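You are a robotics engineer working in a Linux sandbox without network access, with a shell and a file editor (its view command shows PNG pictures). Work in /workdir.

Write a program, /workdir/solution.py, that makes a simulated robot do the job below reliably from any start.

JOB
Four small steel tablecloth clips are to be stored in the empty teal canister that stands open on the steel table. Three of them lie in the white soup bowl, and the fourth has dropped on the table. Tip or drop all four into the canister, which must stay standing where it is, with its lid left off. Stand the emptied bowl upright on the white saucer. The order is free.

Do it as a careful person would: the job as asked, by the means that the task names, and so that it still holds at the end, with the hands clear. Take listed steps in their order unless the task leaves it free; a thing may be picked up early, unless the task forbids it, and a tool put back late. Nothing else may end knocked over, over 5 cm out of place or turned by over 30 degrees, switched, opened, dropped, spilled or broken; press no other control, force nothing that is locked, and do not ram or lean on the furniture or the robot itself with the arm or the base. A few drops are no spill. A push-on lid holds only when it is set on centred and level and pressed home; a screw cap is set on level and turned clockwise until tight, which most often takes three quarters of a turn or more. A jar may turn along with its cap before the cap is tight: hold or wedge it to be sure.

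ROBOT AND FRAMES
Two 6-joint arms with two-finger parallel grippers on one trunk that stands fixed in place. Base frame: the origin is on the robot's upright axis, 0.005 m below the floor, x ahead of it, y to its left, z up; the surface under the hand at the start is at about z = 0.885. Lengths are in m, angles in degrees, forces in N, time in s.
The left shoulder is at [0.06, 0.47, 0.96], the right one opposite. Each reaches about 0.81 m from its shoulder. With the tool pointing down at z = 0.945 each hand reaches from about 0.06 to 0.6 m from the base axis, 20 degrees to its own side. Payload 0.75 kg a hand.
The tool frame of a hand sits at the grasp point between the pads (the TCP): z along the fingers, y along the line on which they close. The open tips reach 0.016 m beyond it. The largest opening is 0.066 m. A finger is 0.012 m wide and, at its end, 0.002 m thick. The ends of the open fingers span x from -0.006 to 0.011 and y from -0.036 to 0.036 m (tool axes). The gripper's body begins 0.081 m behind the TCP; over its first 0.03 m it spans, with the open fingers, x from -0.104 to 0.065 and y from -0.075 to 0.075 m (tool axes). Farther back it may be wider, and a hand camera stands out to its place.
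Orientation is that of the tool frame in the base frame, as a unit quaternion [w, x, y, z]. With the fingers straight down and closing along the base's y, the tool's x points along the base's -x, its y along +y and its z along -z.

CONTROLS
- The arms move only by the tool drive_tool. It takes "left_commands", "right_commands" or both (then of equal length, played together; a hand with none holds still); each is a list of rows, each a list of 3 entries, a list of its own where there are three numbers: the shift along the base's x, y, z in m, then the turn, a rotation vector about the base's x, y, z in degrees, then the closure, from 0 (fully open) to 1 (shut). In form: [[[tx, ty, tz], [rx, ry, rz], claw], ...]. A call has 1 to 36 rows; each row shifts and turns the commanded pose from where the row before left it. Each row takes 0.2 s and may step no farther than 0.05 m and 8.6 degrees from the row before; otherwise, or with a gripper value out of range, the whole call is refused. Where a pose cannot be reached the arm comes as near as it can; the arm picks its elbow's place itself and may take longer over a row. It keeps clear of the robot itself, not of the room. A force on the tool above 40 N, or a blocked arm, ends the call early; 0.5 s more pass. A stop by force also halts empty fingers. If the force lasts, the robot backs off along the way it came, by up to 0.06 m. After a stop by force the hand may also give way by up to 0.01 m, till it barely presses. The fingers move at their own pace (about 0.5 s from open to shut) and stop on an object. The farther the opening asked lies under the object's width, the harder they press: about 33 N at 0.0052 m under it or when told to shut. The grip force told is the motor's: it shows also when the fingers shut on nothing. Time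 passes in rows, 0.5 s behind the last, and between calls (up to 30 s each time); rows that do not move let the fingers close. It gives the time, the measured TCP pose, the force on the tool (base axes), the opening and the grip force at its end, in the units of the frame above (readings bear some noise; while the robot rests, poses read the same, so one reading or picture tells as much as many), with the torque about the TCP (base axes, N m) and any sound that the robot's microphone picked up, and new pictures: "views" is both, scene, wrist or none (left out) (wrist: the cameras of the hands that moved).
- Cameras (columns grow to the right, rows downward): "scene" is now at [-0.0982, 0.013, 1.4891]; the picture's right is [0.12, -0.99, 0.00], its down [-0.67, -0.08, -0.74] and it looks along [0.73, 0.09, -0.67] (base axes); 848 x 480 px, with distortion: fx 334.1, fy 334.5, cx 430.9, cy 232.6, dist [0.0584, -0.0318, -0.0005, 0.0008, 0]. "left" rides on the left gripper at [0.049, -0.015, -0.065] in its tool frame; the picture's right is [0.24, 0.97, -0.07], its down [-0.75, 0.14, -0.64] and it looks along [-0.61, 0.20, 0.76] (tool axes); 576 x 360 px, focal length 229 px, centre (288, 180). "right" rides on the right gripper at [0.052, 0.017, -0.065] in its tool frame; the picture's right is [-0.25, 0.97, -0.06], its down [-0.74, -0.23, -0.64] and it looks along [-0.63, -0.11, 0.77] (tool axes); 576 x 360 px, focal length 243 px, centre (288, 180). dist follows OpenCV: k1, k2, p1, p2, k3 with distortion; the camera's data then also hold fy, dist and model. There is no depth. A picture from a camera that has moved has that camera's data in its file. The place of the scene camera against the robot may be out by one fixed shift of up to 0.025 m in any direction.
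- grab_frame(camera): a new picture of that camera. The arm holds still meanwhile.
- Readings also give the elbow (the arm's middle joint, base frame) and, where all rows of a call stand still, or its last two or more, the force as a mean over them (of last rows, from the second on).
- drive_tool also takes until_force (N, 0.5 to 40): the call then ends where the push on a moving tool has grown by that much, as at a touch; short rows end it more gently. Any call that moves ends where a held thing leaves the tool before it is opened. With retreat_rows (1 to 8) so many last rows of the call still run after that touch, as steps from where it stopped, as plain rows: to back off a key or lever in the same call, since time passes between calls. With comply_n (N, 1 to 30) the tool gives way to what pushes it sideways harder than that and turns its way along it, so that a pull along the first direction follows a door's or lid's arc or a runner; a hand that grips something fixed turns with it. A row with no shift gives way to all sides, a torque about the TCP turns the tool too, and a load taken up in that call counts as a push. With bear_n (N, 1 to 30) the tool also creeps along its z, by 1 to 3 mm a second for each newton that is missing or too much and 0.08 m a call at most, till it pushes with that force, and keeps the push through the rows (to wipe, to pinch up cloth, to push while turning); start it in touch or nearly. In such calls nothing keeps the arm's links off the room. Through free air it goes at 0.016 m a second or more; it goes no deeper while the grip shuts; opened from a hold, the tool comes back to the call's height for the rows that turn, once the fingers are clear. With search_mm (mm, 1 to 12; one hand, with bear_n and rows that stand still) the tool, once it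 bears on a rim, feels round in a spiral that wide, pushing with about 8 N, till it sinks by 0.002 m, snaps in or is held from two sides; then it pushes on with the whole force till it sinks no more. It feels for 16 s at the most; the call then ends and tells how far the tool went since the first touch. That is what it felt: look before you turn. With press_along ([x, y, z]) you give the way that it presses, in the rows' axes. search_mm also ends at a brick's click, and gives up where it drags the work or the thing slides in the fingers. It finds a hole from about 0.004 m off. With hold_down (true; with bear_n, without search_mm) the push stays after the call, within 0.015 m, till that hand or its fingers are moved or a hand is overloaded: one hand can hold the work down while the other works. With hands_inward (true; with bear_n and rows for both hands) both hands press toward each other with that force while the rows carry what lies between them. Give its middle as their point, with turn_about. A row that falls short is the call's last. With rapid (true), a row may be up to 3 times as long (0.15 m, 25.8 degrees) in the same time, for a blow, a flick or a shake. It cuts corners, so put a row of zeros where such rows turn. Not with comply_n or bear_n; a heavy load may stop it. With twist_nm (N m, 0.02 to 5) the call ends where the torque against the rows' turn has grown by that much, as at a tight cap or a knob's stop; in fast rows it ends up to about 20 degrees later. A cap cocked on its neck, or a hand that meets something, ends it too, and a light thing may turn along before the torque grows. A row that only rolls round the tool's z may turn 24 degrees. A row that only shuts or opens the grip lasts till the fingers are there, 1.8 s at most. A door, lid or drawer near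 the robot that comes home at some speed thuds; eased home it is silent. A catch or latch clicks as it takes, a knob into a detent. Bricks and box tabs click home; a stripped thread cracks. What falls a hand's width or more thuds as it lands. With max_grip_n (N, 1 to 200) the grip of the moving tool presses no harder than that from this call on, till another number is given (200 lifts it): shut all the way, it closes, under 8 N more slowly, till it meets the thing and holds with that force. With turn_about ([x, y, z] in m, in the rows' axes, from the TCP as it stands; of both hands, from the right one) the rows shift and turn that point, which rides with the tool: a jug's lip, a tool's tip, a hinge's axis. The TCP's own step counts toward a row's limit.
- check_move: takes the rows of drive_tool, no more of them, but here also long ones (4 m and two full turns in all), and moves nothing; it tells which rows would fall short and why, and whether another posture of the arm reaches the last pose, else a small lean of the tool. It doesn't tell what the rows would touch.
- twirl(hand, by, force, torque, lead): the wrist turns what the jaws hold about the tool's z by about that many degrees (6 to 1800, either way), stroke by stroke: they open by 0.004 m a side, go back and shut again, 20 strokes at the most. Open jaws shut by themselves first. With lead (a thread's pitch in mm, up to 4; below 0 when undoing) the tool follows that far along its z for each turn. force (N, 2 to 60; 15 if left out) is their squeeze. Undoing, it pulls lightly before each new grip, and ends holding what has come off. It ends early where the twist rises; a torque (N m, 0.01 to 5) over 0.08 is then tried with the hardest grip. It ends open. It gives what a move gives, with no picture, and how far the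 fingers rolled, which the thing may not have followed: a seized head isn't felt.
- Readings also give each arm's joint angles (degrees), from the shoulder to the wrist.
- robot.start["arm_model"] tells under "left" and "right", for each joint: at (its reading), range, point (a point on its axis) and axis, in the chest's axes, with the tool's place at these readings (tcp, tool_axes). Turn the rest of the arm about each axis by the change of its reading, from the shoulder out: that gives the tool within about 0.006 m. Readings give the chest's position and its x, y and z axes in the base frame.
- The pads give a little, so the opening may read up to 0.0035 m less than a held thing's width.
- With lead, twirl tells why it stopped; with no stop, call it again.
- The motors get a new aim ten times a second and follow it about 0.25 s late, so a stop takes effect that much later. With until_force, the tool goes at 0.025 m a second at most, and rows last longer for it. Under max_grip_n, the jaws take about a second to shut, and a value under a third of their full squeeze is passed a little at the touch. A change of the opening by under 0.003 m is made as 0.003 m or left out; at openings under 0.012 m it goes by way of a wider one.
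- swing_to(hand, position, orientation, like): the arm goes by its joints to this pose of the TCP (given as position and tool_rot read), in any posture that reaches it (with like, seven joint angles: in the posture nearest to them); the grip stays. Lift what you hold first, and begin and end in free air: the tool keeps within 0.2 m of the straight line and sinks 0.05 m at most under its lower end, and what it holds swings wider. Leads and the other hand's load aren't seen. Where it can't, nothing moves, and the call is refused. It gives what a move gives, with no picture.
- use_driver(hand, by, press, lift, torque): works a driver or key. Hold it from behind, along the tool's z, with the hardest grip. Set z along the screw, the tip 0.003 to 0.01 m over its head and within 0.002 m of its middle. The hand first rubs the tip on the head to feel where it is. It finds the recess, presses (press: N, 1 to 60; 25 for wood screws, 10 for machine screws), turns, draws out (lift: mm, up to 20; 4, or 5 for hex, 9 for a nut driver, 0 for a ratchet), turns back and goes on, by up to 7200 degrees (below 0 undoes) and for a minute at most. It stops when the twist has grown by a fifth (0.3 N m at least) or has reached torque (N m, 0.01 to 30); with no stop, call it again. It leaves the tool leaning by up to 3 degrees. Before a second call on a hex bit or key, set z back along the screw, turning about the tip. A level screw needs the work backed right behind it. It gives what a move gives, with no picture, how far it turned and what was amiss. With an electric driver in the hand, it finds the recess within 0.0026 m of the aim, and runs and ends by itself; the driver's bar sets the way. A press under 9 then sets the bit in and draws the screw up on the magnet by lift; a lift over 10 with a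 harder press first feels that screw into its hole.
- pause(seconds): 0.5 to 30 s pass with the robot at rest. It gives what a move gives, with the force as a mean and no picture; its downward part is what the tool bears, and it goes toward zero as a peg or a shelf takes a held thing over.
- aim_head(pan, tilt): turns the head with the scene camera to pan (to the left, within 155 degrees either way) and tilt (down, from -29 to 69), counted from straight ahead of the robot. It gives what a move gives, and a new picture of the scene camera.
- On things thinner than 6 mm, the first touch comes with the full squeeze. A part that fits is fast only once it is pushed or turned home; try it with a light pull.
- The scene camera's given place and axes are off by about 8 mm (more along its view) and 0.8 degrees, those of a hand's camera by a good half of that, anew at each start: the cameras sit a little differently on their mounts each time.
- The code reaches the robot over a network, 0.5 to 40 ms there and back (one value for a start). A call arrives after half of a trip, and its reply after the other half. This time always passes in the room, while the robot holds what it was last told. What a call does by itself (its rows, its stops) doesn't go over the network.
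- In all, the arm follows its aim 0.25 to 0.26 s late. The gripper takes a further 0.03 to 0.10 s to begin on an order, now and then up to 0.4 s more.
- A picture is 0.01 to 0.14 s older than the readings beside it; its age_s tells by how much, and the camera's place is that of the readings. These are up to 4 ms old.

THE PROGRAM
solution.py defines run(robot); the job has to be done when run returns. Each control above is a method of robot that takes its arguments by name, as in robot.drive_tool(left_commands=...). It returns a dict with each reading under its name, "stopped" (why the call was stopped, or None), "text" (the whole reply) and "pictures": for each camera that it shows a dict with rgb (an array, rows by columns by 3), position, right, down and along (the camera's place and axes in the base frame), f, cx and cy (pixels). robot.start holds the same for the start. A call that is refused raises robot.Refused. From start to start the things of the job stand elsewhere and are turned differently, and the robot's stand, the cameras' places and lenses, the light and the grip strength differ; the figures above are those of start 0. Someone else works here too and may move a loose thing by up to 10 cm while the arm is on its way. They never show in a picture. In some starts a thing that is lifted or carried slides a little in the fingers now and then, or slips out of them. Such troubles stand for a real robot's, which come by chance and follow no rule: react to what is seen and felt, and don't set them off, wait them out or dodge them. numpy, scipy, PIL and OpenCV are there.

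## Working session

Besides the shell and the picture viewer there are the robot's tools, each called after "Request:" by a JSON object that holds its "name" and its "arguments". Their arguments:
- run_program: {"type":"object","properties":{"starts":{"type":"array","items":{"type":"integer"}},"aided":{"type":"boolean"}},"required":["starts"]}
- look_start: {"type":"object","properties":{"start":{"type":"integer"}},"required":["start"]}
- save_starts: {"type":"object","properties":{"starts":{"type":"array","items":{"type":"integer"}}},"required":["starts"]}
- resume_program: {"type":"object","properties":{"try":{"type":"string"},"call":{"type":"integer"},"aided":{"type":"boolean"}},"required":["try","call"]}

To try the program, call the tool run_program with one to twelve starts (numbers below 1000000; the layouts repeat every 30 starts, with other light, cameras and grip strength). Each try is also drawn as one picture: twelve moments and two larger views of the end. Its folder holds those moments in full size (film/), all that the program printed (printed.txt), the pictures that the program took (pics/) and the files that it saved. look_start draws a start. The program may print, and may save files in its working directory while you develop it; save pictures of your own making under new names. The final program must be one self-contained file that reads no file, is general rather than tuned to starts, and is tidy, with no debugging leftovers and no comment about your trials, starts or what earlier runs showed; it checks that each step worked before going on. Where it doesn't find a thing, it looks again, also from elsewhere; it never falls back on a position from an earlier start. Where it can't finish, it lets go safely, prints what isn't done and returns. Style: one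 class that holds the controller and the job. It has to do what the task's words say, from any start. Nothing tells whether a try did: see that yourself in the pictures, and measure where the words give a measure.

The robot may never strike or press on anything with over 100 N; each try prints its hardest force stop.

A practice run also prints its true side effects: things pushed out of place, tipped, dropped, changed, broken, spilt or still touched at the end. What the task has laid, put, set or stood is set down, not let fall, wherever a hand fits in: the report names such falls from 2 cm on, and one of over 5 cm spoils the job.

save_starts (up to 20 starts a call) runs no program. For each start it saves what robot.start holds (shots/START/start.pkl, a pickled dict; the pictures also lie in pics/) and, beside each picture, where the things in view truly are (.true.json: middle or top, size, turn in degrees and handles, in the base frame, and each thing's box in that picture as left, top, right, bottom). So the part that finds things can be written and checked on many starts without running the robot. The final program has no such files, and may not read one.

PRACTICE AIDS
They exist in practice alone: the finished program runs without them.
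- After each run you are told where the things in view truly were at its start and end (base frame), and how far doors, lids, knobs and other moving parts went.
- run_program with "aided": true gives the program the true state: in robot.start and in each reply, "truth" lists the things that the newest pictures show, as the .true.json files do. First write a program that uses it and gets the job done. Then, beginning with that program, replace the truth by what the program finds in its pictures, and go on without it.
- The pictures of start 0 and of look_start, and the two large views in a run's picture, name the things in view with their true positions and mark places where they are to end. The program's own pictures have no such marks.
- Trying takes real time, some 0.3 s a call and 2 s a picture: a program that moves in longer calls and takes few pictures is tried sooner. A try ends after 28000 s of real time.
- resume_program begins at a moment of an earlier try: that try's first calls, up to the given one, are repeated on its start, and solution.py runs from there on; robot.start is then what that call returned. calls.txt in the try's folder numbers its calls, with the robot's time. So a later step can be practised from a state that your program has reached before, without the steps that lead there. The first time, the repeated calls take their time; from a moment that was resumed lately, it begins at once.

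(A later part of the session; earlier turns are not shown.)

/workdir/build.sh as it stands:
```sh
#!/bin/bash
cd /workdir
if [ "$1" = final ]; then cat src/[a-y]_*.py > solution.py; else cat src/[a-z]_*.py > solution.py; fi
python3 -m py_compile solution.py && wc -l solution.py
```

View /workdir/v/a.png

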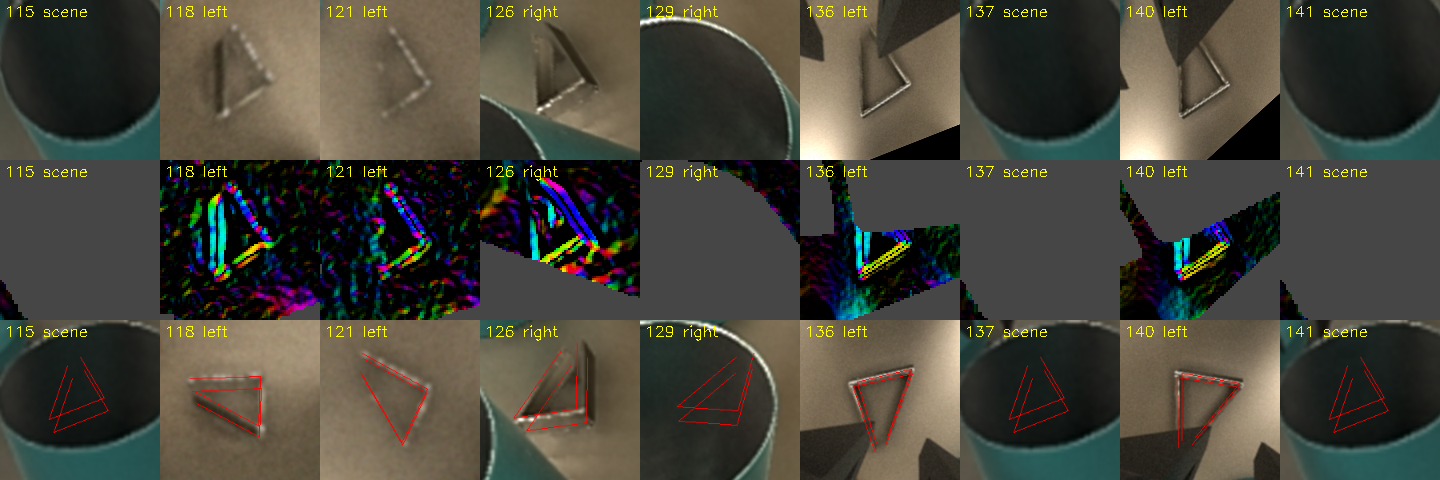

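```bash
cd /workdir && ./build.sh && wc -l solution.py src/*.py && cat src/a_head.py src/b_motion.py
```

```text
1382 solution.py
  1382 solution.py
   264 src/a_head.py
   160 src/b_motion.py
   254 src/c_vision.py
   103 src/d_clips.py
   198 src/e_looking.py
   350 src/f_job.py
    53 src/z_dev.py
  2764 total
"""Store four tablecloth clips in the canister and stand the emptied bowl on the saucer.

The arms first view the canister, the bowl and the saucer from several postures. The
outlines in those pictures give the things' places, the table's height and the errors of
the joints and cameras. The bowl is then taken by its wall, tipped over the canister and
stood on the saucer; loose clips are pinched by one strip and dropped in.

Lengths are in m and angles in degrees. Joints are counted as on the right arm.
"""
from types import SimpleNamespace

import cv2
import numpy as np
from scipy.spatial.distance import cdist
from scipy.spatial.transform import Rotation

UP = np.array([0.0, 0.0, 1.0])

# The arms.
SHOULDER = {"left": np.array([0.06, 0.47, 0.96]), "right": np.array([0.06, -0.47, 0.96])}
OTHER = {"left": "right", "right": "left"}
SENSE = {"left": np.array([-1, 1, 1, -1, 1, -1]), "right": np.ones(6)}
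UPPER_ARM, FOREARM, HAND = np.array([0.05955, 0.0, 0.3]), 0.3, 0.1997
STRETCH = np.linalg.norm(UPPER_ARM) + FOREARM
JOINT_LOW = np.array([-175, -104, 2, -175, -105, -175.0])
JOINT_HIGH = np.array([175, 70, 178, 175, 126, 175.0])
REST = np.array([0, -17, 80, 0, 112, 0.0])
OPEN = 0.066
FINGERTIP, HAND_WEIGHT = np.array([0.004, 0, 0.015]), np.array([0, 0, -0.11])
# A joint trails its command: by friction, and by degrees per metre of a weight's lever.
FRICTION_LAG = np.array([0.2, 0.8, 0.45, 0.2, 0.25, 0.3])
ARM_SAG = np.array([0, 2.8, 1.2, 0, 0, 0])
LOAD_SAG = np.array([0, 2.5, 0.5, 3.0, 0, 15.0])
# The hand as balls (x, y, z, radius in tool axes); a finger's y counts from its pad.
FINGER_BALLS = np.array([[0.004, 0.003, 0.008, 0.007], [0.005, 0.005, -0.012, 0.013],
                         [0.007, 0.009, -0.038, 0.020], [0.007, 0.012, -0.062, 0.022]])
BODY_BALLS = np.array([[0, 0.056, -0.086, 0.027], [0, -0.056, -0.086, 0.027],
                       [0, 0.02, -0.09, 0.036], [0, -0.02, -0.09, 0.036],
                       [0, 0, -0.125, 0.036], [-0.01, 0, -0.16, 0.04],
                       [-0.082, 0, -0.105, 0.034], [-0.045, 0, -0.12, 0.025]])

# The room: height of low things on the table, corner (x, z) of the wall shelf, the robot's mast.
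CLUTTER, SHELF = 0.028, (0.58, 1.38)
TRUNK, TRUNK_RADIUS = np.array([-0.15, 0, 0]), 0.14

# The round things: profile (radius, height), and the arcs of their outlines as (radius,
# height, picture feature, its sign inward, part: near arc, far arc or upright sides).
PROFILE = {"canister": np.array([[0.053, 0], [0.053, 0.135]]),
           "bowl": np.array([[0.038, 0], [0.052, 0.013], [0.062, 0.057]]),
           "saucer": np.array([[0.045, 0], [0.072, 0.016]])}
OUTLINE = {"canister": [(0.0514, 0.1336, "dark", 1, "far"), (0.0509, 0.1337, "teal", -1, "near"),
                        (0.0521, 0.0013, "teal", 1, "near"), (0.0523, 0.135, "teal", 1, "sides")],
           "bowl": [(0.0618, 0.0553, "white", 1, "far"), (0.0617, 0.054, "white", 1, "near"),
                    (0.0516, 0.0128, "white", 1, "near")],
           "saucer": [(0.0715, 0.0149, "white", 1, "far"), (0.0717, 0.0138, "white", 1, "near")]}
RADIUS = {name: profile[-1, 0] for name, profile in PROFILE.items()}
HEIGHT = {name: profile[-1, 1] for name, profile in PROFILE.items()}
SAUCER_WELL = 0.009
BOWL_FLARE = 12.0
NOMINAL_TABLE = 0.885

# Holding and tipping the bowl. Its lip stays short of the canister's middle, and at each angle
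# so high over the rim that the bowl's belly clears it.
GRIP_POINT, GRIP_FLARE, WALL_OPENING = np.array([0.056, 0, 0.044]), 17.0, 0.03
LEAST_GAP = {"bowl": 0.001, "clip": 0.00025}
LIP_BACK, POUR_END = 0.026, 135
LIP_RISE = ([0, 15, 30, 45, 60, 77], [0.078, 0.07, 0.058, 0.044, 0.03, 0.015])

# A clip is a band bent to an open triangle; its corners count from the inscribed circle's middle.
CLIP_CORNERS = np.array([[0.0355, -0.0138, 0], [-0.0138, -0.0138, 0], [-0.0138, 0.0251, 0], [0.0313, -0.0034, 0]])
CLIP_OUTWARD = np.array([270.0, 180.0, 57.7])
CLIP_INRADIUS, CLIP_WIDTH = 0.0138, 0.013
CLIP_PINCHES = np.array([[0.002, -0.0138, 0], [-0.0138, 0.001, 0], [0.0082, 0.0112, 0]])
CLIP_OPENING = 0.022
# How well a clip's edges must show from afar and from close by; dark mm2 that mean one in the bowl.
CLIP_HINT, CLIP_SCORE, CLIP_AREA = 0.17, 0.3, 40
# The part of the table's plane that is searched for clips.
MAP_STEP = 0.0015
MAP_CELLS = np.dstack([*np.mgrid[:480, :920] * MAP_STEP, np.zeros((480, 920))]) + [0.15, -0.69, 0]


def turn(axis, degrees):
    """Rotation matrices about x, y or z (axis 0, 1, 2)."""
    angle = np.radians(np.asarray(degrees, float))
    i, j = (axis + 1) % 3, (axis + 2) % 3
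    matrix = np.zeros(angle.shape + (3, 3))
    matrix[..., axis, axis] = 1
    matrix[..., i, i] = matrix[..., j, j] = np.cos(angle)
    matrix[..., j, i] = np.sin(angle)
    matrix[..., i, j] = -np.sin(angle)
    return matrix


def twist(vector):
    """Rotation matrices from rotation vectors."""
    vector = np.asarray(vector, float)
    matrix = Rotation.from_rotvec(vector.reshape(-1, 3), degrees=True).as_matrix()
    return matrix.reshape(vector.shape + (3,))


def twist_between(start, end):
    return Rotation.from_matrix(end @ np.swapaxes(start, -1, -2)).as_rotvec(degrees=True)


def apply(matrix, vector):
    return (matrix @ np.asarray(vector, float)[..., None])[..., 0]


def heading(vector):
    return np.degrees(np.arctan2(vector[..., 1], vector[..., 0]))


def span(vector):
    """Length in the horizontal plane."""
    return np.hypot(vector[..., 0], vector[..., 1])


def ring(radius, height, count=24):
    return turn(2, np.arange(count) * 360 / count) @ [radius, 0, height]


def grid(*axes):
    """Every combination of the given values, one to a row."""
    return np.stack(np.meshgrid(*axes, indexing="ij"), -1).reshape(-1, len(axes)).astype(float)


def chain(hand, joints):
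    """Elbow, wrist, TCP and tool axes at these joint angles."""
    q = np.moveaxis(np.asarray(joints, float), -1, 0)
    axes = turn(2, q[0]) @ turn(1, q[1])
    elbow = SHOULDER[hand] + axes @ UPPER_ARM
    axes = axes @ turn(1, q[2])
    wrist = elbow + FOREARM * axes[..., 2]
    axes = axes @ turn(2, q[3]) @ turn(1, q[4]) @ turn(2, q[5])
    return elbow, wrist, wrist + HAND * axes[..., 2], axes


def forward(hand, joints):
    return chain(hand, joints)[2:]


def inverse(hand, tcp, axes):
    """Joint angles with the elbow up; the arm is straight where the pose is too far."""
    wrist = tcp - HAND * axes[..., 2] - SHOULDER[hand]
    far, upper = np.linalg.norm(wrist, axis=-1), np.linalg.norm(UPPER_ARM)

    def corner(side, opposite):
        cosine = (side ** 2 + far ** 2 - opposite ** 2) / (2 * side * far)
        return np.degrees(np.arccos(np.clip(cosine, -1, 1)))

    line = np.degrees(np.arctan2(span(wrist), wrist[..., 2]))
    shoulder = line - corner(upper, FOREARM) - np.degrees(np.arctan2(UPPER_ARM[0], UPPER_ARM[2]))
    forearm = line + corner(FOREARM, upper)
    rest = np.swapaxes(turn(2, heading(wrist)) @ turn(1, forearm), -1, -2) @ axes
    bend = np.degrees(np.arccos(np.clip(rest[..., 2, 2], -1, 1)))
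    roll = np.degrees(np.arctan2(rest[..., 2, 1], -rest[..., 2, 0]))
    return np.stack([heading(wrist), shoulder, forearm - shoulder, heading(rest[..., 2]), bend, roll], -1)


def freedom(joints):
    """Degrees left to a joint's end, a straight elbow or a straight wrist."""
    ends = np.minimum(joints - JOINT_LOW, JOINT_HIGH - joints).min(-1) - 4
    return np.minimum(ends, np.minimum(joints[..., 2] - 29, joints[..., 4] - 20))


def upward(hand, point, inward):
    """A way up from a point that slants toward the shoulder, to stay within reach."""
    return UP - inward * turn(2, heading(point - SHOULDER[hand]))[:, 0]


def project(camera, points):
    """Pixels (column, row) of points in the base frame."""
    local = (points - camera.position) @ camera.axes
    depth = np.maximum(local[..., 2], 0.004)
    x, y = local[..., 0] / depth, local[..., 1] / depth
    lens = camera.lens
    if "dist" in lens:
        k1, k2, p1, p2, k3 = lens["dist"]
        r2 = np.minimum(x * x + y * y, 2.5)
        gain = 1 + r2 * (k1 + r2 * (k2 + r2 * k3))
        x, y = (x * gain + 2 * p1 * x * y + p2 * (r2 + 2 * x * x),
                y * gain + 2 * p2 * x * y + p1 * (r2 + 2 * y * y))
    return np.stack([lens["cx"] + lens["f"] * x, lens["cy"] + lens.get("fy", lens["f"]) * y], -1)


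def sample(image, pixels):
    """Values of a float picture at a 2-D array of pixels; NaN outside it."""
    return cv2.remap(image, pixels.astype(np.float32), None, cv2.INTER_LINEAR,
                     borderMode=cv2.BORDER_CONSTANT, borderValue=np.nan)


def solve(misfits, values, spread):
    """Least squares that discount misfits over 1; each value is expected within its spread."""
    for _ in range(12):
        now = misfits(values)
        slopes = np.array([misfits(values + step) - now for step in np.diag(1e-5 * spread)]) / 1e-5
        weighted = slopes / (1 + now ** 2)
        step = np.linalg.solve(weighted @ slopes.T + np.eye(len(values)), weighted @ now + values / spread)
        values = values - step * spread
        if np.abs(step @ slopes).max(initial=0) < 0.03:
            break
    return values


class ClipJob:
    """The controller and the job. A step that did not work raises RuntimeError."""

    def __init__(self, robot):
        self.robot = robot
        self.reading = robot.start
        # Per arm: joint offsets, then shift and turn of its camera; for the head: shift and turn.
        self.errors = {"left": np.zeros(12), "right": np.zeros(12), "scene": np.zeros(6)}
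        self.hands = []
        self.table = NOMINAL_TABLE
        self.places = {}
        self.held = None
        self.opening = {hand: OPEN for hand in SHOULDER}
        self.trend = {hand: np.zeros(6) for hand in SHOULDER}
        self.loads = {hand: None for hand in SHOULDER}
        self.thuds = 0
        self.bowl_full = None
        self.overview = None
        self.dropped = 0
        self.no_clips = []
        self.rng = np.random.default_rng(0)
        self.mounts = {}
        for hand in SHOULDER:
            camera = self.camera(self.view(hand, robot.start))
            tcp, axes = forward(hand, self.joints(hand))
            self.mounts[hand] = SimpleNamespace(position=(camera.position - tcp) @ axes,
                                                axes=axes.T @ camera.axes, lens=camera.lens)

    # ---------------------------------------------------------------- the arms

    @staticmethod
    def read_joints(hand, reading):
        return np.delete(reading[hand + "_joint angles"], 2) * SENSE[hand]

    def joints(self, hand):
        """Where the joints truly are."""
        return self.read_joints(hand, self.reading) + self.errors[hand][:6]

    def tool(self, hand):
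        return forward(hand, self.joints(hand))

    def holds(self, name):
        return self.held is not None and self.held.name == name

    def gap(self, hand):
        return self.reading[hand + "_finger_gap"]

    def balls(self, hand, joints, gap):
        """Middles and radii of balls that fill the arm: fingers, camera, the rest."""
        elbow, wrist, tcp, axes = chain(hand, joints)
        finger = FINGER_BALLS + [0, gap / 2, 0, 0]
        lens = np.append(self.mounts[hand].position + self.errors[hand][6:9], 0.013)
        local = np.vstack([finger, finger * [1, -1, 1, 1], lens, BODY_BALLS])
        middles = [tcp[..., None, :] + local[:, :3] @ np.swapaxes(axes, -1, -2)]
        for end, other in ((wrist, elbow), (elbow, SHOULDER[hand])):
            shares = np.arange(8)[:, None] / 8
            middles.append(end[..., None, :] + shares * (other - end)[..., None, :])
        radii = np.r_[local[:, 3], [0.046] * 3, [0.03] * 5, [0.045] * 8]
        return np.concatenate(middles, -2), radii

    def clearance(self, hand, joints, gap, cargo=None, reaching=False):
        """Least distance of an arm and its cargo (points in tool axes) from everything else.
        While it is reaching, fingers and cargo may come down to the table and the bowl."""
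        middles, radii = self.balls(hand, joints, gap)
        middles, radii = middles[..., :-4, :], radii[:-4]
        tips = np.arange(len(radii)) < 2 * len(FINGER_BALLS)
        if cargo is not None:
            tcp, axes = forward(hand, joints)
            middles = np.concatenate([middles, tcp[..., None, :] + cargo @ np.swapaxes(axes, -1, -2)], -2)
            radii, tips = np.r_[radii, np.zeros(len(cargo))], np.r_[tips, np.ones(len(cargo), bool)]
        x, z = middles[..., 0], middles[..., 2]
        exempt = np.where(tips & reaching, np.inf, 0)
        room = np.minimum(z - self.table - CLUTTER + exempt, np.maximum(SHELF[0] - x, SHELF[1] - z))
        room = np.minimum(room, span(middles - TRUNK) - TRUNK_RADIUS)
        for name, foot in self.places.items():
            if name == "canister" or (name == "bowl" and not self.holds("bowl") and not (reaching and cargo is not None)):
                beside, above = span(middles - foot) - RADIUS[name], z - foot[2] - HEIGHT[name]
                distance = np.where((beside > 0) & (above > 0), np.hypot(beside, above), np.maximum(beside, above))
                room = np.minimum(room, distance + (exempt if name == "bowl" else 0))
        others, other_radii = self.balls(OTHER[hand], self.joints(OTHER[hand]), OPEN)
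        between = (cdist(middles.reshape(-1, 3), others[::2]) - other_radii[::2] - 0.02).min(-1, initial=1)
        return (np.minimum(room, between.reshape(room.shape)) - radii).min(-1)

    def ease(self, hand, paths, gap, cargo=None):
        """Rate paths of joint angles from 1 (room to spare) down to below 0 (not possible)."""
        rating = np.minimum(1, freedom(paths).min(-1) / 22)
        rating[np.abs(np.diff(paths, axis=-2)).max((-1, -2), initial=0) > 45] = -1
        possible = rating > 0
        room = self.clearance(hand, paths[possible], gap, cargo, reaching=True).min(-1, initial=1)
        rating[possible] = np.minimum(rating[possible], room / 0.022)
        return rating

    def commanded(self, hand, joints, trend):
        """The joint angles to ask for, so that the soft joints come to the given ones."""
        tcp, axes = forward(hand, joints + np.vstack([np.eye(6), np.zeros(6)]))
        asked = joints - self.errors[hand][:6] + FRICTION_LAG * trend
        for sag, point in ((ARM_SAG, HAND_WEIGHT), (LOAD_SAG, self.loads[hand])):
            if point is not None:
                height = (tcp + axes @ point)[:, 2]
                asked -= sag * np.degrees(height[6] - height[:6])
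        return asked

    def rows(self, hand, start, end):
        """Rows for drive_tool between two commands."""
        tcp, axes = forward(hand, [start, end])
        count = 1 + int(max(np.linalg.norm(tcp[1] - tcp[0]) / 0.045, np.linalg.norm(twist_between(*axes)) / 8))
        tcp, axes = forward(hand, np.linspace(start, end, count + 1))
        closure = 1 - self.opening[hand] / OPEN
        return [[(tcp[k + 1] - tcp[k]).tolist(), twist_between(axes[k], axes[k + 1]).tolist(), closure]
                for k in range(count)]

    def drive(self, hand, path, **options):
        """Pass through joint angles, one to a row; each call sets out from where the arm has
        truly got to. Tells whether a touch that was asked for ended the move."""
        path = list(path)
        while path:
            joints, trend = self.joints(hand), self.trend[hand]
            asked = self.commanded(hand, joints, trend)
            self.loads[hand] = self.held.middle if self.holds("bowl") and self.held.hand == hand else None
            rows = []
            while path and len(rows) < 28:
                trend = np.clip(trend + (path[0] - joints) / 0.25, -1, 1)
                joints, before = path.pop(0), asked
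                asked = self.commanded(hand, joints, trend)
                rows += self.rows(hand, before, asked)
            self.trend[hand] = trend
            if self.send(hand, rows, **options):
                return True
        return False

    def send(self, hand, rows, **options):
        self.reading = self.robot.drive_tool(**{hand + "_commands": rows}, **options)
        self.thuds += self.reading["text"].count("thud")
        stopped, held = self.reading["stopped"] or "", self.held
        if held and self.gap(held.hand) < LEAST_GAP[held.name]:
            self.forget_hold()
            raise RuntimeError(f"the {held.name} slipped out of the fingers")
        if stopped and "as was asked" not in stopped:
            self.trend[hand] = np.zeros(6)
            raise RuntimeError(stopped)
        return bool(stopped)

    def forget_hold(self):
        """Note that the held thing is now on whatever lies below the hand."""
        if self.holds("bowl"):
            tcp, axes = self.tool(self.held.hand)
            self.note_place("bowl", tcp + axes @ self.held.foot)
            self.bowl_full = None
        self.held = None

    def grip(self, hand, opening):
        if abs(opening - self.opening[hand]) > 0.001:
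            self.opening[hand] = opening
            self.send(hand, self.rows(hand, REST, REST) * 3)

    def settle(self, hand, goal, tolerance=0.003):
        """Take up what the soft joints have left of a move."""
        for _ in range(4):
            if np.linalg.norm(forward(hand, goal)[0] - self.tool(hand)[0]) < tolerance:
                return
            self.drive(hand, [goal, goal])
        if np.linalg.norm(forward(hand, goal)[0] - self.tool(hand)[0]) > tolerance + 0.008:
            raise RuntimeError(f"the {hand} hand does not get to its place")

    def glide(self, hand, goal, step, **options):
        """Move the tool straight to a posture nearby, by step metres a row."""
        (start, start_axes), (end, end_axes) = self.tool(hand), forward(hand, goal)
        shares = np.linspace(0, 1, 3 + int(np.linalg.norm(end - start) / step))[1:, None]
        axes = twist(shares * twist_between(start_axes, end_axes)) @ start_axes
        return self.drive(hand, inverse(hand, start + shares * (end - start), axes), **options)

    def travel(self, hand, goal):
        """Go to a posture on a curve that keeps clear of everything and a held bowl upright."""
        start = self.joints(hand)
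        if np.abs(goal - start).max() < 2:
            return
        held = self.held if self.held and self.held.hand == hand else None
        bends = self.rng.normal(size=(160, 1, 6)) * np.linspace(0, 1, 160)[:, None, None] * [15, 22, 22, 15, 22, 15]

        def curves(bend, shares):
            return start + np.outer(shares, goal - start) + (4 * shares * (1 - shares))[:, None] * bend

        share = np.linspace(0, 1, 25)
        paths = curves(bends, share)
        room = self.clearance(hand, paths, self.gap(hand), held and held.skin)
        wanted = np.minimum(0.045, np.minimum(room[0, 0] + 0.1 * share, room[0, -1] + 0.1 * share[::-1]))
        lack = (wanted - room).max(1)
        cost = lack + 1e-4 * np.linalg.norm(bends[:, 0], axis=1)
        cost[freedom(paths).min(1) < min(0, freedom(start), freedom(goal)) - 1] = np.inf
        if held and held.name == "bowl":
            upright = (forward(hand, paths)[1] @ held.axes)[..., 2, 2]
            cost += 0.1 * (upright[0, [0, -1]].min() - upright.min(1))
        best = cost.argmin()
        if lack[best] > 0.006 and room[best].min() < min(0.012, room[0, 0] - 0.006):
            raise RuntimeError(f"there is no clear way for the {hand} arm")
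        tcp, axes = forward(hand, paths[best])
        rows = np.max([np.linalg.norm(np.diff(tcp, axis=0), axis=1) / 0.038,
                       np.linalg.norm(twist_between(axes[:-1], axes[1:]), axis=1) / 7.4,
                       np.abs(np.diff(paths[best], axis=0)).max(1) / 9], 0)
        rows = np.r_[0, np.cumsum(rows * (1.6 if held else 1))]
        shares = np.interp(np.linspace(0, rows[-1], 3 + int(rows[-1])), rows, share)
        self.drive(hand, curves(bends[best], np.r_[shares[1:], 1, 1]))

    def lift(self, hand, height):
        """Raise the tool as far toward this height over the table as the arm allows."""
        tcp, axes = self.tool(hand)
        rises = np.arange(0.01, self.table + height - tcp[2], 0.01)
        options = []
        for inward in (0, 0.3, 0.6):
            path = inverse(hand, tcp + rises[:, None] * upward(hand, tcp, inward), axes)
            room = self.clearance(hand, np.vstack([self.joints(hand), path]), self.gap(hand), reaching=True)
            fine = (freedom(path) > -5) & (room[1:] > min(0.01, room[0] - 0.002))
            options.append(path[np.cumprod(fine) > 0])
        self.drive(hand, max(options, key=len))

    def park(self):
        for hand in sorted(SHOULDER, key=lambda hand: span(self.tool(hand)[0] - SHOULDER[hand])):
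            self.travel(hand, REST)
            self.grip(hand, OPEN)
```

```bash
cd /workdir && cat src/c_vision.py src/d_clips.py
```

```text
    # ---------------------------------------------------------------- pictures

    def view(self, name, reading):
        """A picture with its features and the arms' readings at that moment."""
        picture = reading["pictures"][name]
        red, green, blue = cv2.split(cv2.GaussianBlur(np.float32(picture["rgb"]) / 255, (0, 0), 0.6))
        features = {"dark": -np.sqrt(red), "teal": green + blue - 2 * red,
                    "white": np.minimum(np.minimum(red, green), blue)}
        return SimpleNamespace(name=name, picture=picture, features=features,
                               joints={hand: self.read_joints(hand, self.reading) for hand in SHOULDER},
                               gaps={hand: self.gap(hand) for hand in SHOULDER})

    def look(self, *names):
        return [self.view(name, self.robot.grab_frame(camera=name)) for name in names]

    def camera(self, view, errors=None):
        """Where the camera of a view truly was."""
        error = (errors or self.errors)[view.name]
        position = np.asarray(view.picture["position"], float)
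        axes = np.column_stack([view.picture[key] for key in ("right", "down", "along")])
        if view.name == "scene":
            position, axes = position + error[:3], twist(error[3:]) @ axes
        else:
            joints = view.joints[view.name]
            (read_tcp, tcp), (read_axes, tool) = forward(view.name, [joints, joints + error[:6]])
            position = tcp + tool @ ((position - read_tcp) @ read_axes + error[6:9])
            axes = tool @ twist(error[9:]) @ read_axes.T @ axes
        return SimpleNamespace(position=position, axes=axes, lens=view.picture)

    @staticmethod
    def blot(mask, camera, points):
        """Mark the convex outline of these points in a mask."""
        pixels = np.clip(project(camera, points), -9000, 9000)
        cv2.fillConvexPoly(mask, cv2.convexHull(np.rint(pixels).astype(np.int32)), 1)

    def finger_mask(self, hand, gap):
        """What its own fingers hide from a hand's camera."""
        mount = self.mounts[hand]
        mask = np.zeros(mount.lens["rgb"].shape[:2], np.uint8)
        slack = 0.003 if hand in self.hands else 0.006
        wedge = np.vstack([grid([-slack, 0.008 + slack], [-slack, 0.002 + slack], [0.015 + slack]),
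                           grid([-0.015 - slack, 0.028 + slack], [-slack, 0.024 + slack], [-0.035, -0.06])])
        for side in (1, -1):
            self.blot(mask, mount, (wedge + [0, gap / 2, 0]) * [1, side, 1] - self.errors[hand][6:9])
        return mask

    def pose(self, name, view):
        """Foot and axes of a round thing at the moment of a view."""
        if self.holds(name):
            hand = self.held.hand
            tcp, axes = forward(hand, view.joints[hand] + self.errors[hand][:6])
            return tcp + axes @ self.held.foot, axes @ self.held.axes
        return self.places[name], np.eye(3)

    def hidden(self, view, things):
        """Mask of the arms and of these round things."""
        camera = self.camera(view)
        if view.name == "scene":
            mask = np.zeros(view.picture["rgb"].shape[:2], np.uint8)
        else:
            mask = self.finger_mask(view.name, view.gaps[view.name])
        ball = np.vstack([ring(1, 0, 8), ring(0.7, 0.7, 8), ring(0.7, -0.7, 8), UP, -UP])
        for hand in set(SHOULDER) - {view.name}:
            middles, radii = self.balls(hand, view.joints[hand] + self.errors[hand][:6], view.gaps[hand])
            for middle, radius in zip(middles, radii):
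                if (middle - camera.position) @ camera.axes[:, 2] > 2 * radius:
                    self.blot(mask, camera, middle + (radius + 0.003) * ball)
        for name in things:
            foot, axes = self.pose(name, view)
            skin = np.vstack([ring(radius + 0.003, height) for radius, height in PROFILE[name]])
            if (foot - camera.position) @ camera.axes[:, 2] > 0:
                self.blot(mask, camera, foot + skin @ axes.T)
        return mask > 0

    def uncovered(self, view, name):
        """The features that show a round thing, NaN where something else may be in the way."""
        carried = self.holds("bowl")
        others = {"canister": ["bowl"] if carried else [], "bowl": [] if carried else ["canister"],
                  "saucer": ["canister", "bowl"]}[name]
        mask = self.hidden(view, [other for other in others if other in self.places])
        return {arc[2]: np.where(mask, np.float32("nan"), view.features[arc[2]]) for arc in OUTLINE[name]}

    # ---------------------------------------------------------------- round things

    @staticmethod
    def outline(name, camera, feet, axes, count):
        """For many poses, arc by arc: own points, their pixels, outward normals and weights."""
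        eye = apply(np.swapaxes(axes, -1, -2), camera.position - feet)
        share = (np.arange(count) + 0.5) * 2 / count - 1
        for radius, height, feature, sign, part in OUTLINE[name]:
            toward = heading(eye)[:, None]
            flare = np.tan(np.radians(BOWL_FLARE)) * (eye[:, 2] - height) if name == "bowl" else 0
            half = np.degrees(np.arccos(np.clip((radius + flare) / span(eye), 0, 1)))[:, None]
            if part == "near":
                angle, weight, rise = toward + half * share, half / 90, 1
            elif part == "far":
                angle, weight, rise = toward + 180 + (180 - half) * share, 2 - half / 90, 1
            else:
                angle, weight, rise = toward + half * np.sign(share), half / 90, np.abs(share)
            cos, sin = np.cos(np.radians(angle)), np.sin(np.radians(angle))
            out = np.stack([cos, sin, 0 * cos], -1)
            along = UP if part == "sides" else np.stack([-sin, cos, 0 * cos], -1)
            own = radius * out + np.multiply.outer(height * rise, UP)
            pixels, ahead, outside = (project(camera, feet[:, None] + points @ np.swapaxes(axes, -1, -2))
                                      for points in (own, own + 1e-4 * along, own + 1e-4 * out))
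            normal = (ahead - pixels)[..., ::-1] * [1, -1]
            normal /= np.linalg.norm(normal, axis=-1, keepdims=True) + 1e-12
            normal *= np.sign(np.sum(normal * (outside - pixels), -1, keepdims=True))
            yield feature, sign, own, pixels, normal, np.broadcast_to(weight, angle.shape)

    def contrast(self, name, camera, features, feet, axes, blur):
        """For many poses, how well the outline stands out, give or take blur metres."""
        depth = np.maximum((feet - camera.position) @ camera.axes[:, 2], 0.05)
        step = np.maximum(1.5, blur * camera.lens["f"] / depth)[:, None, None]
        total = 0
        for feature, sign, _, pixels, normal, weight in self.outline(name, camera, feet, axes, 12):
            image = features[feature]
            rise = sign * (sample(image, pixels - step * normal) - sample(image, pixels + step * normal))
            total = total + np.mean(weight * np.nan_to_num(np.clip(rise / 0.18, -0.2, 1) - 0.3), 1)
        return total / len(OUTLINE[name])

    def edges(self, name, camera, features, foot, axes, reach):
        """Edges within reach pixels of an outline, as rows (own point, pixel, normal, weight),
        and how many points of the outline are in view."""
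        rows, in_view = [], 0
        steps = np.arange(-reach - 1.5, reach + 1.6, 0.5)
        for feature, sign, *arrays in self.outline(name, camera, foot[None], axes[None], 26):
            own, pixels, normal, weight = (array[0] for array in arrays)
            profile = sign * sample(features[feature], pixels[:, None] + steps[:, None] * normal[:, None])
            seen = np.isfinite(profile[:, np.abs(steps) < 2]).all(1) & (weight > 0.25)
            drop, offsets = np.nan_to_num(profile[:, :-4] - profile[:, 4:]), steps[2:-2]
            best = (drop * (1 - 0.3 * (offsets / reach) ** 2))[:, 1:-1].argmax(1) + 1
            before, peak, after = (drop[np.arange(len(best)), best + k] for k in (-1, 0, 1))
            fine = np.clip(0.25 * (before - after) / np.minimum(before - 2 * peak + after, -1e-6), -0.5, 0.5)
            found = pixels + normal * (offsets[best] + fine)[:, None]
            rows.append(np.c_[own, found, normal, np.minimum(1, peak / 0.12)][seen & (peak > 0.035)])
            in_view += seen.sum()
        return np.vstack(rows), in_view

    @staticmethod
    def misfit(camera, edges, foot, axes):
        """Weighted pixels between found edges and the outline at a pose."""
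        pixels = project(camera, foot + edges[:, :3] @ axes.T)
        return np.sum((pixels - edges[:, 3:5]) * edges[:, 5:7], 1) * edges[:, 7]

    def refine(self, name, looks, pose_of, values, spread, blur):
        """Fit the values of pose_of to the edges. Gives the pose, the outline points in view
        and the share of them that the pictures bear out."""
        for reach in (2 * blur, blur, 0.003):
            foot, axes = pose_of(values)
            found = []
            for camera, features in looks:
                per_mm = camera.lens["f"] / max((foot - camera.position) @ camera.axes[:, 2], 0.05) / 1000
                edges, in_view = self.edges(name, camera, features, foot, axes, max(2, 1000 * reach * per_mm))
                found.append((camera, edges, in_view, max(1, 1.5 * per_mm)))

            def misfits(values):
                pose = pose_of(values)
                return np.concatenate([self.misfit(camera, edges, *pose) / scale for camera, edges, _, scale in found])

            values = solve(misfits, values, spread)
        weights = np.concatenate([edges[:, 7] for _, edges, _, _ in found])
        agreeing = np.sum(np.abs(misfits(values)) < weights)
        in_view = sum(count for _, _, count, _ in found)
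        foot, axes = pose_of(values)
        return SimpleNamespace(foot=foot, axes=axes, in_view=in_view, agreeing=agreeing,
                               support=agreeing / max(in_view, 22))

    def fit(self, name, views, pose_of, trials, spread, blur):
        """Refine the most promising of the trial values for pose_of till one fits well."""
        looks = [(self.camera(view), self.uncovered(view, name)) for view in views]
        score = sum(self.contrast(name, *look, *pose_of(trials), blur) for look in looks)
        score -= 0.01 * np.sum((trials / spread) ** 2, 1)
        feet, fits = pose_of(trials)[0], []
        while len(fits) < 12 and score.max() > -np.inf and not (fits and fits[-1].support > 0.9):
            best = score.argmax()
            fits.append(self.refine(name, looks, pose_of, trials[best], spread, blur))
            score[np.linalg.norm(feet - feet[best], axis=1) < 5 * blur] = -np.inf
        return max(fits, key=lambda found: found.support)

    def find(self, name, views, about, within, loose=False):
        """Search for a round thing that stands near a point. A loose fit also lets it lean
        and rise, for a camera that is not yet calibrated."""
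        spread = np.array([1, 1, 0.02, 3, 3] if loose else [1, 1, 0.004 if name == "bowl" else 0.0003, 0.2, 0.2])
        steps = np.arange(-within, within + 1e-6, 0.006)

        def pose_of(values):
            return about + values[..., :3], turn(0, values[..., 3]) @ turn(1, values[..., 4])

        return self.fit(name, views, pose_of, grid(steps, steps, [0], [0], [0]), spread, 0.007 if loose else 0.004)

    # ---------------------------------------------------------------- calibration

    def find_things(self, view):
        """Find the round things anywhere before the robot in a view of the head's camera."""
        self.places = {}
        about, within = np.array([0.55, 0.0, self.table]), 0.51
        for name in PROFILE:
            found = self.find(name, [view], about, within, loose=True)
            if found.support < 0.85:
                continue
            eye = self.camera(view).position
            rim = found.foot + HEIGHT[name] * found.axes[:, 2]
            rim += (rim - eye) * (self.table + HEIGHT[name] - rim[2]) / (rim - eye)[2]
            self.places[name] = rim - HEIGHT[name] * UP

    def adjust(self, sightings):
        """Fit the errors of joints and cameras, the places and the table to all edges at once."""
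        arm = [1.0, 1.0, 1.2, 3, 3, 3, 0.006, 0.004, 0.007, 0.35, 0.35, 0.35]
        spread = np.r_[arm, arm, [0.018] * 3, [0.6] * 3, 0.015, [1.0, 1.0] * len(self.places)]

        def unpack(values):
            errors = {"left": values[:12], "right": values[12:24], "scene": values[24:30]}
            feet = [np.append(place, NOMINAL_TABLE + values[30]) for place in values[31:].reshape(-1, 2)]
            return errors, dict(zip(self.places, feet))

        def misfits(values):
            errors, places = unpack(values)
            parts = []
            for view, seen in sightings:
                camera = self.camera(view, errors)
                parts += [self.misfit(camera, edges, places[name], np.eye(3)) for name, edges in seen.items()]
            return np.concatenate(parts)

        values = np.concatenate([self.errors[key] for key in ("left", "right", "scene")]
                                + [[self.table - NOMINAL_TABLE]] + [foot[:2] for foot in self.places.values()])
        values = solve(misfits, values, spread / 1.5)
        self.errors, self.places = unpack(values)
        self.table = NOMINAL_TABLE + values[30]

    def calibrate(self, views):
        """Work from the canister, which is hard to mistake, to all outlines. Tells for each
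        camera what share of the outlines in its views then agrees."""
        sightings = [(view, {}) for view in views]
        for names, within in ((["canister"], 0.09), (list(self.places)[1:], 0.036)):
            for view, seen in sightings:
                for name in self.places if view.name == "scene" else names:
                    found = self.find(name, [view], self.places[name], within, loose=True)
                    if found.support > 0.55 and found.in_view > 30:
                        seen[name], _ = self.edges(name, self.camera(view), self.uncovered(view, name),
                                                   found.foot, found.axes, 2)
            self.adjust(sightings)
        for reach in (4, 2):
            counts = {view.name: np.zeros(2) for view in views}
            for view, seen in sightings:
                camera = self.camera(view)
                for name, foot in self.places.items():
                    edges, in_view = self.edges(name, camera, self.uncovered(view, name), foot, np.eye(3), reach)
                    seen[name] = edges
                    close = np.abs(self.misfit(camera, edges, foot, np.eye(3))) < 1.2 * edges[:, 7]
                    counts[view.name] += close.sum(), in_view
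            self.adjust(sightings)
        return {name: agreeing / max(in_view, 100) for name, (agreeing, in_view) in counts.items()}

    # ---------------------------------------------------------------- clips in pictures

    def table_map(self, view):
        """A view laid out on the table. Each cell holds the doubled direction of its edge, as a
        complex number shorter than 1, how well it is seen, and its tint. Soft shadows and
        edges between colours count for little."""
        camera = self.camera(view)
        rays = MAP_CELLS + (self.table + CLIP_WIDTH / 2) * UP - camera.position
        rgb = cv2.GaussianBlur(np.float32(view.picture["rgb"]) / 255, (0, 0), 0.6)
        rgb[self.hidden(view, self.places)] = np.nan
        rgb = cv2.GaussianBlur(sample(rgb, project(camera, rays + camera.position)), (3, 3), 0.6)
        red, green, blue = cv2.split(np.log(rgb + 0.08))
        coarseness = np.hypot(1, np.linalg.norm(rays, axis=-1) / camera.lens["f"] / MAP_STEP)
        slopes = np.array([(cv2.Scharr(layer, -1, 0, 1) + 1j * cv2.Scharr(layer, -1, 1, 0)) * coarseness / 32
                           for layer in ((red + green + blue) / 3, 3 * (red - green), 1.5 * (green - blue))])
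        seen = np.isfinite(slopes[0]) & (span(rays) < -2 * rays[..., 2])
        slopes = np.where(seen, slopes, 0)
        shade, tint = np.abs(slopes[0]), np.linalg.norm(slopes[1:], axis=0)
        sharp = np.maximum(0, shade - 0.7 * cv2.GaussianBlur(shade, (0, 0), 0.005 / MAP_STEP))
        noise = max(0.012, 2 * np.percentile(np.append(shade[seen], 0), 30))
        edges = np.exp(2j * np.angle(slopes[0])) * sharp ** 2 / (sharp ** 2 + noise ** 2 + 0.4 * tint ** 2)
        return SimpleNamespace(eye=camera.position, edges=np.complex64(edges), tint=red - green,
                               worth=np.float32(seen / coarseness ** 2))

    def from_front_edge(self, points):
        """How far points lie behind the last long straight edge before the canister."""
        ys = np.linspace(-0.4, 0.4, 200)
        lines = grid(np.arange(0.15, self.places["canister"][0], MAP_STEP), np.arange(-0.2, 0.2, 0.004))
        cells = np.stack(np.broadcast_arrays(ys, lines[:, :1] + lines[:, 1:] * ys), -1) - MAP_CELLS[0, 0, 1::-1]
        strength = np.nan_to_num(sample(self.overview.edges.real.copy(), cells / MAP_STEP)).mean(1)
        offset, slope = lines[np.argmax((strength > 0.45) * (lines[:, 0] + 0.02 * strength))] * (strength.max() > 0.45)
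        return points[..., 0] - offset - slope * points[..., 1]

    def free_places(self, radius):
        """Places with bare table all round, those that both arms reach best first."""
        chart, cells = self.overview, MAP_CELLS[::8, ::8] + self.table * UP
        inside = self.from_front_edge(MAP_CELLS)
        bare = (chart.worth > 0) & (inside > 0)
        steel = np.median(chart.tint[bare & (span(MAP_CELLS - self.places["canister"]) < 0.18)])
        bare &= (np.abs(chart.tint - steel) < 0.15) & (cv2.GaussianBlur(np.abs(chart.edges), (0, 0), 5) < 0.15)
        free = cv2.distanceTransform(np.uint8(bare), cv2.DIST_L2, 5)[::8, ::8] * MAP_STEP > radius
        for name in ("canister", "saucer"):
            free &= span(cells - self.places[name]) > radius + 0.1
        return sorted(cells[free], key=lambda place: max(span(place - point) for point in SHOULDER.values()))

    @staticmethod
    def busy_spots(maps):
        """Places where edges of several directions lie by themselves, the likeliest first."""
        total, worth = 0, 0.05
        for chart in maps:
            amount = np.abs(chart.edges)
            layers = cv2.resize(np.dstack([chart.edges.real, chart.edges.imag, amount, chart.worth]), None,
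                                fx=0.25, fy=0.25, interpolation=cv2.INTER_AREA)
            near, around = (cv2.GaussianBlur(layers, (0, 0), blur / MAP_STEP / 4) for blur in (0.014, 0.04))
            total = total + near[..., 3] * (near[..., 2] - 0.6 * span(near) - around[..., 2])
            worth = worth + near[..., 3]
        busy = total / worth
        peaks = (busy == cv2.dilate(busy, np.ones((7, 7)))) & (busy > 0.015)
        return MAP_CELLS[2::4, 2::4][peaks][np.argsort(-busy[peaks])]

    def match_clip(self, maps, feet, faces, yaws, sizes):
        """The pose of a clip whose edges show best and end where they should. Faces 0 and 1
        lie flat; the others stand on a strip."""
        lying = np.concatenate([turn(0, [0, 180]), turn(0, 90) @ turn(2, 270 - CLIP_OUTWARD)])
        face, yaw, size = grid(faces, yaws, sizes).T
        axes = turn(2, yaw) @ lying[face.astype(int)]
        rise = np.outer(size * np.where(face < 2, CLIP_WIDTH / 2, CLIP_INRADIUS), UP)
        strips = np.diff(CLIP_CORNERS, axis=0)
        share, side = grid([-0.45, -0.25, 0.12, 0.31, 0.5, 0.69, 0.88, 1.25, 1.45], [-0.5, 0.5]).T
        on_strip = np.abs(share - 0.5) < 0.5
        own = CLIP_CORNERS[:3, None] + share[:, None] * strips[:, None] + np.outer(side * CLIP_WIDTH, UP)
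        points = np.einsum("h,hij,skj->hski", size, axes, own) + rise[:, None, None] - CLIP_WIDTH / 2 * UP
        total, worth = np.zeros((len(feet), len(axes), 3)), 0.06
        for chart in maps:
            ray = feet.mean(0) + CLIP_WIDTH / 2 * UP - chart.eye
            flatten = np.vstack([np.eye(2), -ray[:2] / ray[2]])
            cells = (feet - MAP_CELLS[0, 0])[:, None, :2] + (points @ flatten).reshape(-1, 2)
            cells = np.float32(cells[..., ::-1] / MAP_STEP)
            seen = cv2.remap(chart.worth, cells, None, cv2.INTER_NEAREST).reshape(total.shape + (-1,))
            if not seen.any():
                continue
            edges = cv2.remap(chart.edges[..., None].view(np.float32), cells, None, cv2.INTER_LINEAR)
            along = np.einsum("hij,sj->hsi", axes, strips) @ flatten @ [1, 1j]
            across = np.complex64(-along.conj() ** 2 / (np.abs(along) ** 2 + 1e-4))
            agreement = seen * (edges.view(np.complex64).reshape(seen.shape) * across[..., None]).real
            total += agreement[..., on_strip].mean(-1) - np.maximum(agreement[..., ~on_strip], 0).mean(-1)
            worth = worth + seen[..., on_strip].mean(-1)
        score = 0.6 * (total / worth).mean(-1) + 0.4 * (total / worth).min(-1) - 0.05 * (face > 1)
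        at, best = np.unravel_index(score.argmax(), score.shape)
        return SimpleNamespace(foot=feet[at], middle=feet[at] + rise[best], axes=axes[best], face=face[best],
                               yaw=yaw[best], size=size[best], score=score[at, best])

    def fit_clip(self, maps, about):
        """The clip that best fits the pictures near a place."""
        steps, fine = np.arange(-0.018, 0.019, 0.003), np.arange(-0.003, 0.0031, 0.001)
        feet = grid(steps + about[0], steps + about[1], [self.table])
        clips = []
        for faces in ([0], [1], [2, 3, 4]):
            clip = self.match_clip(maps, feet, faces, np.arange(0, 360, 12), [1])
            clips.append(self.match_clip(maps, clip.foot + grid(fine, fine, [0]), [clip.face],
                                         clip.yaw + np.arange(-9, 10, 3), [0.92, 1, 1.08]))
        return max(clips, key=lambda clip: clip.score)
```

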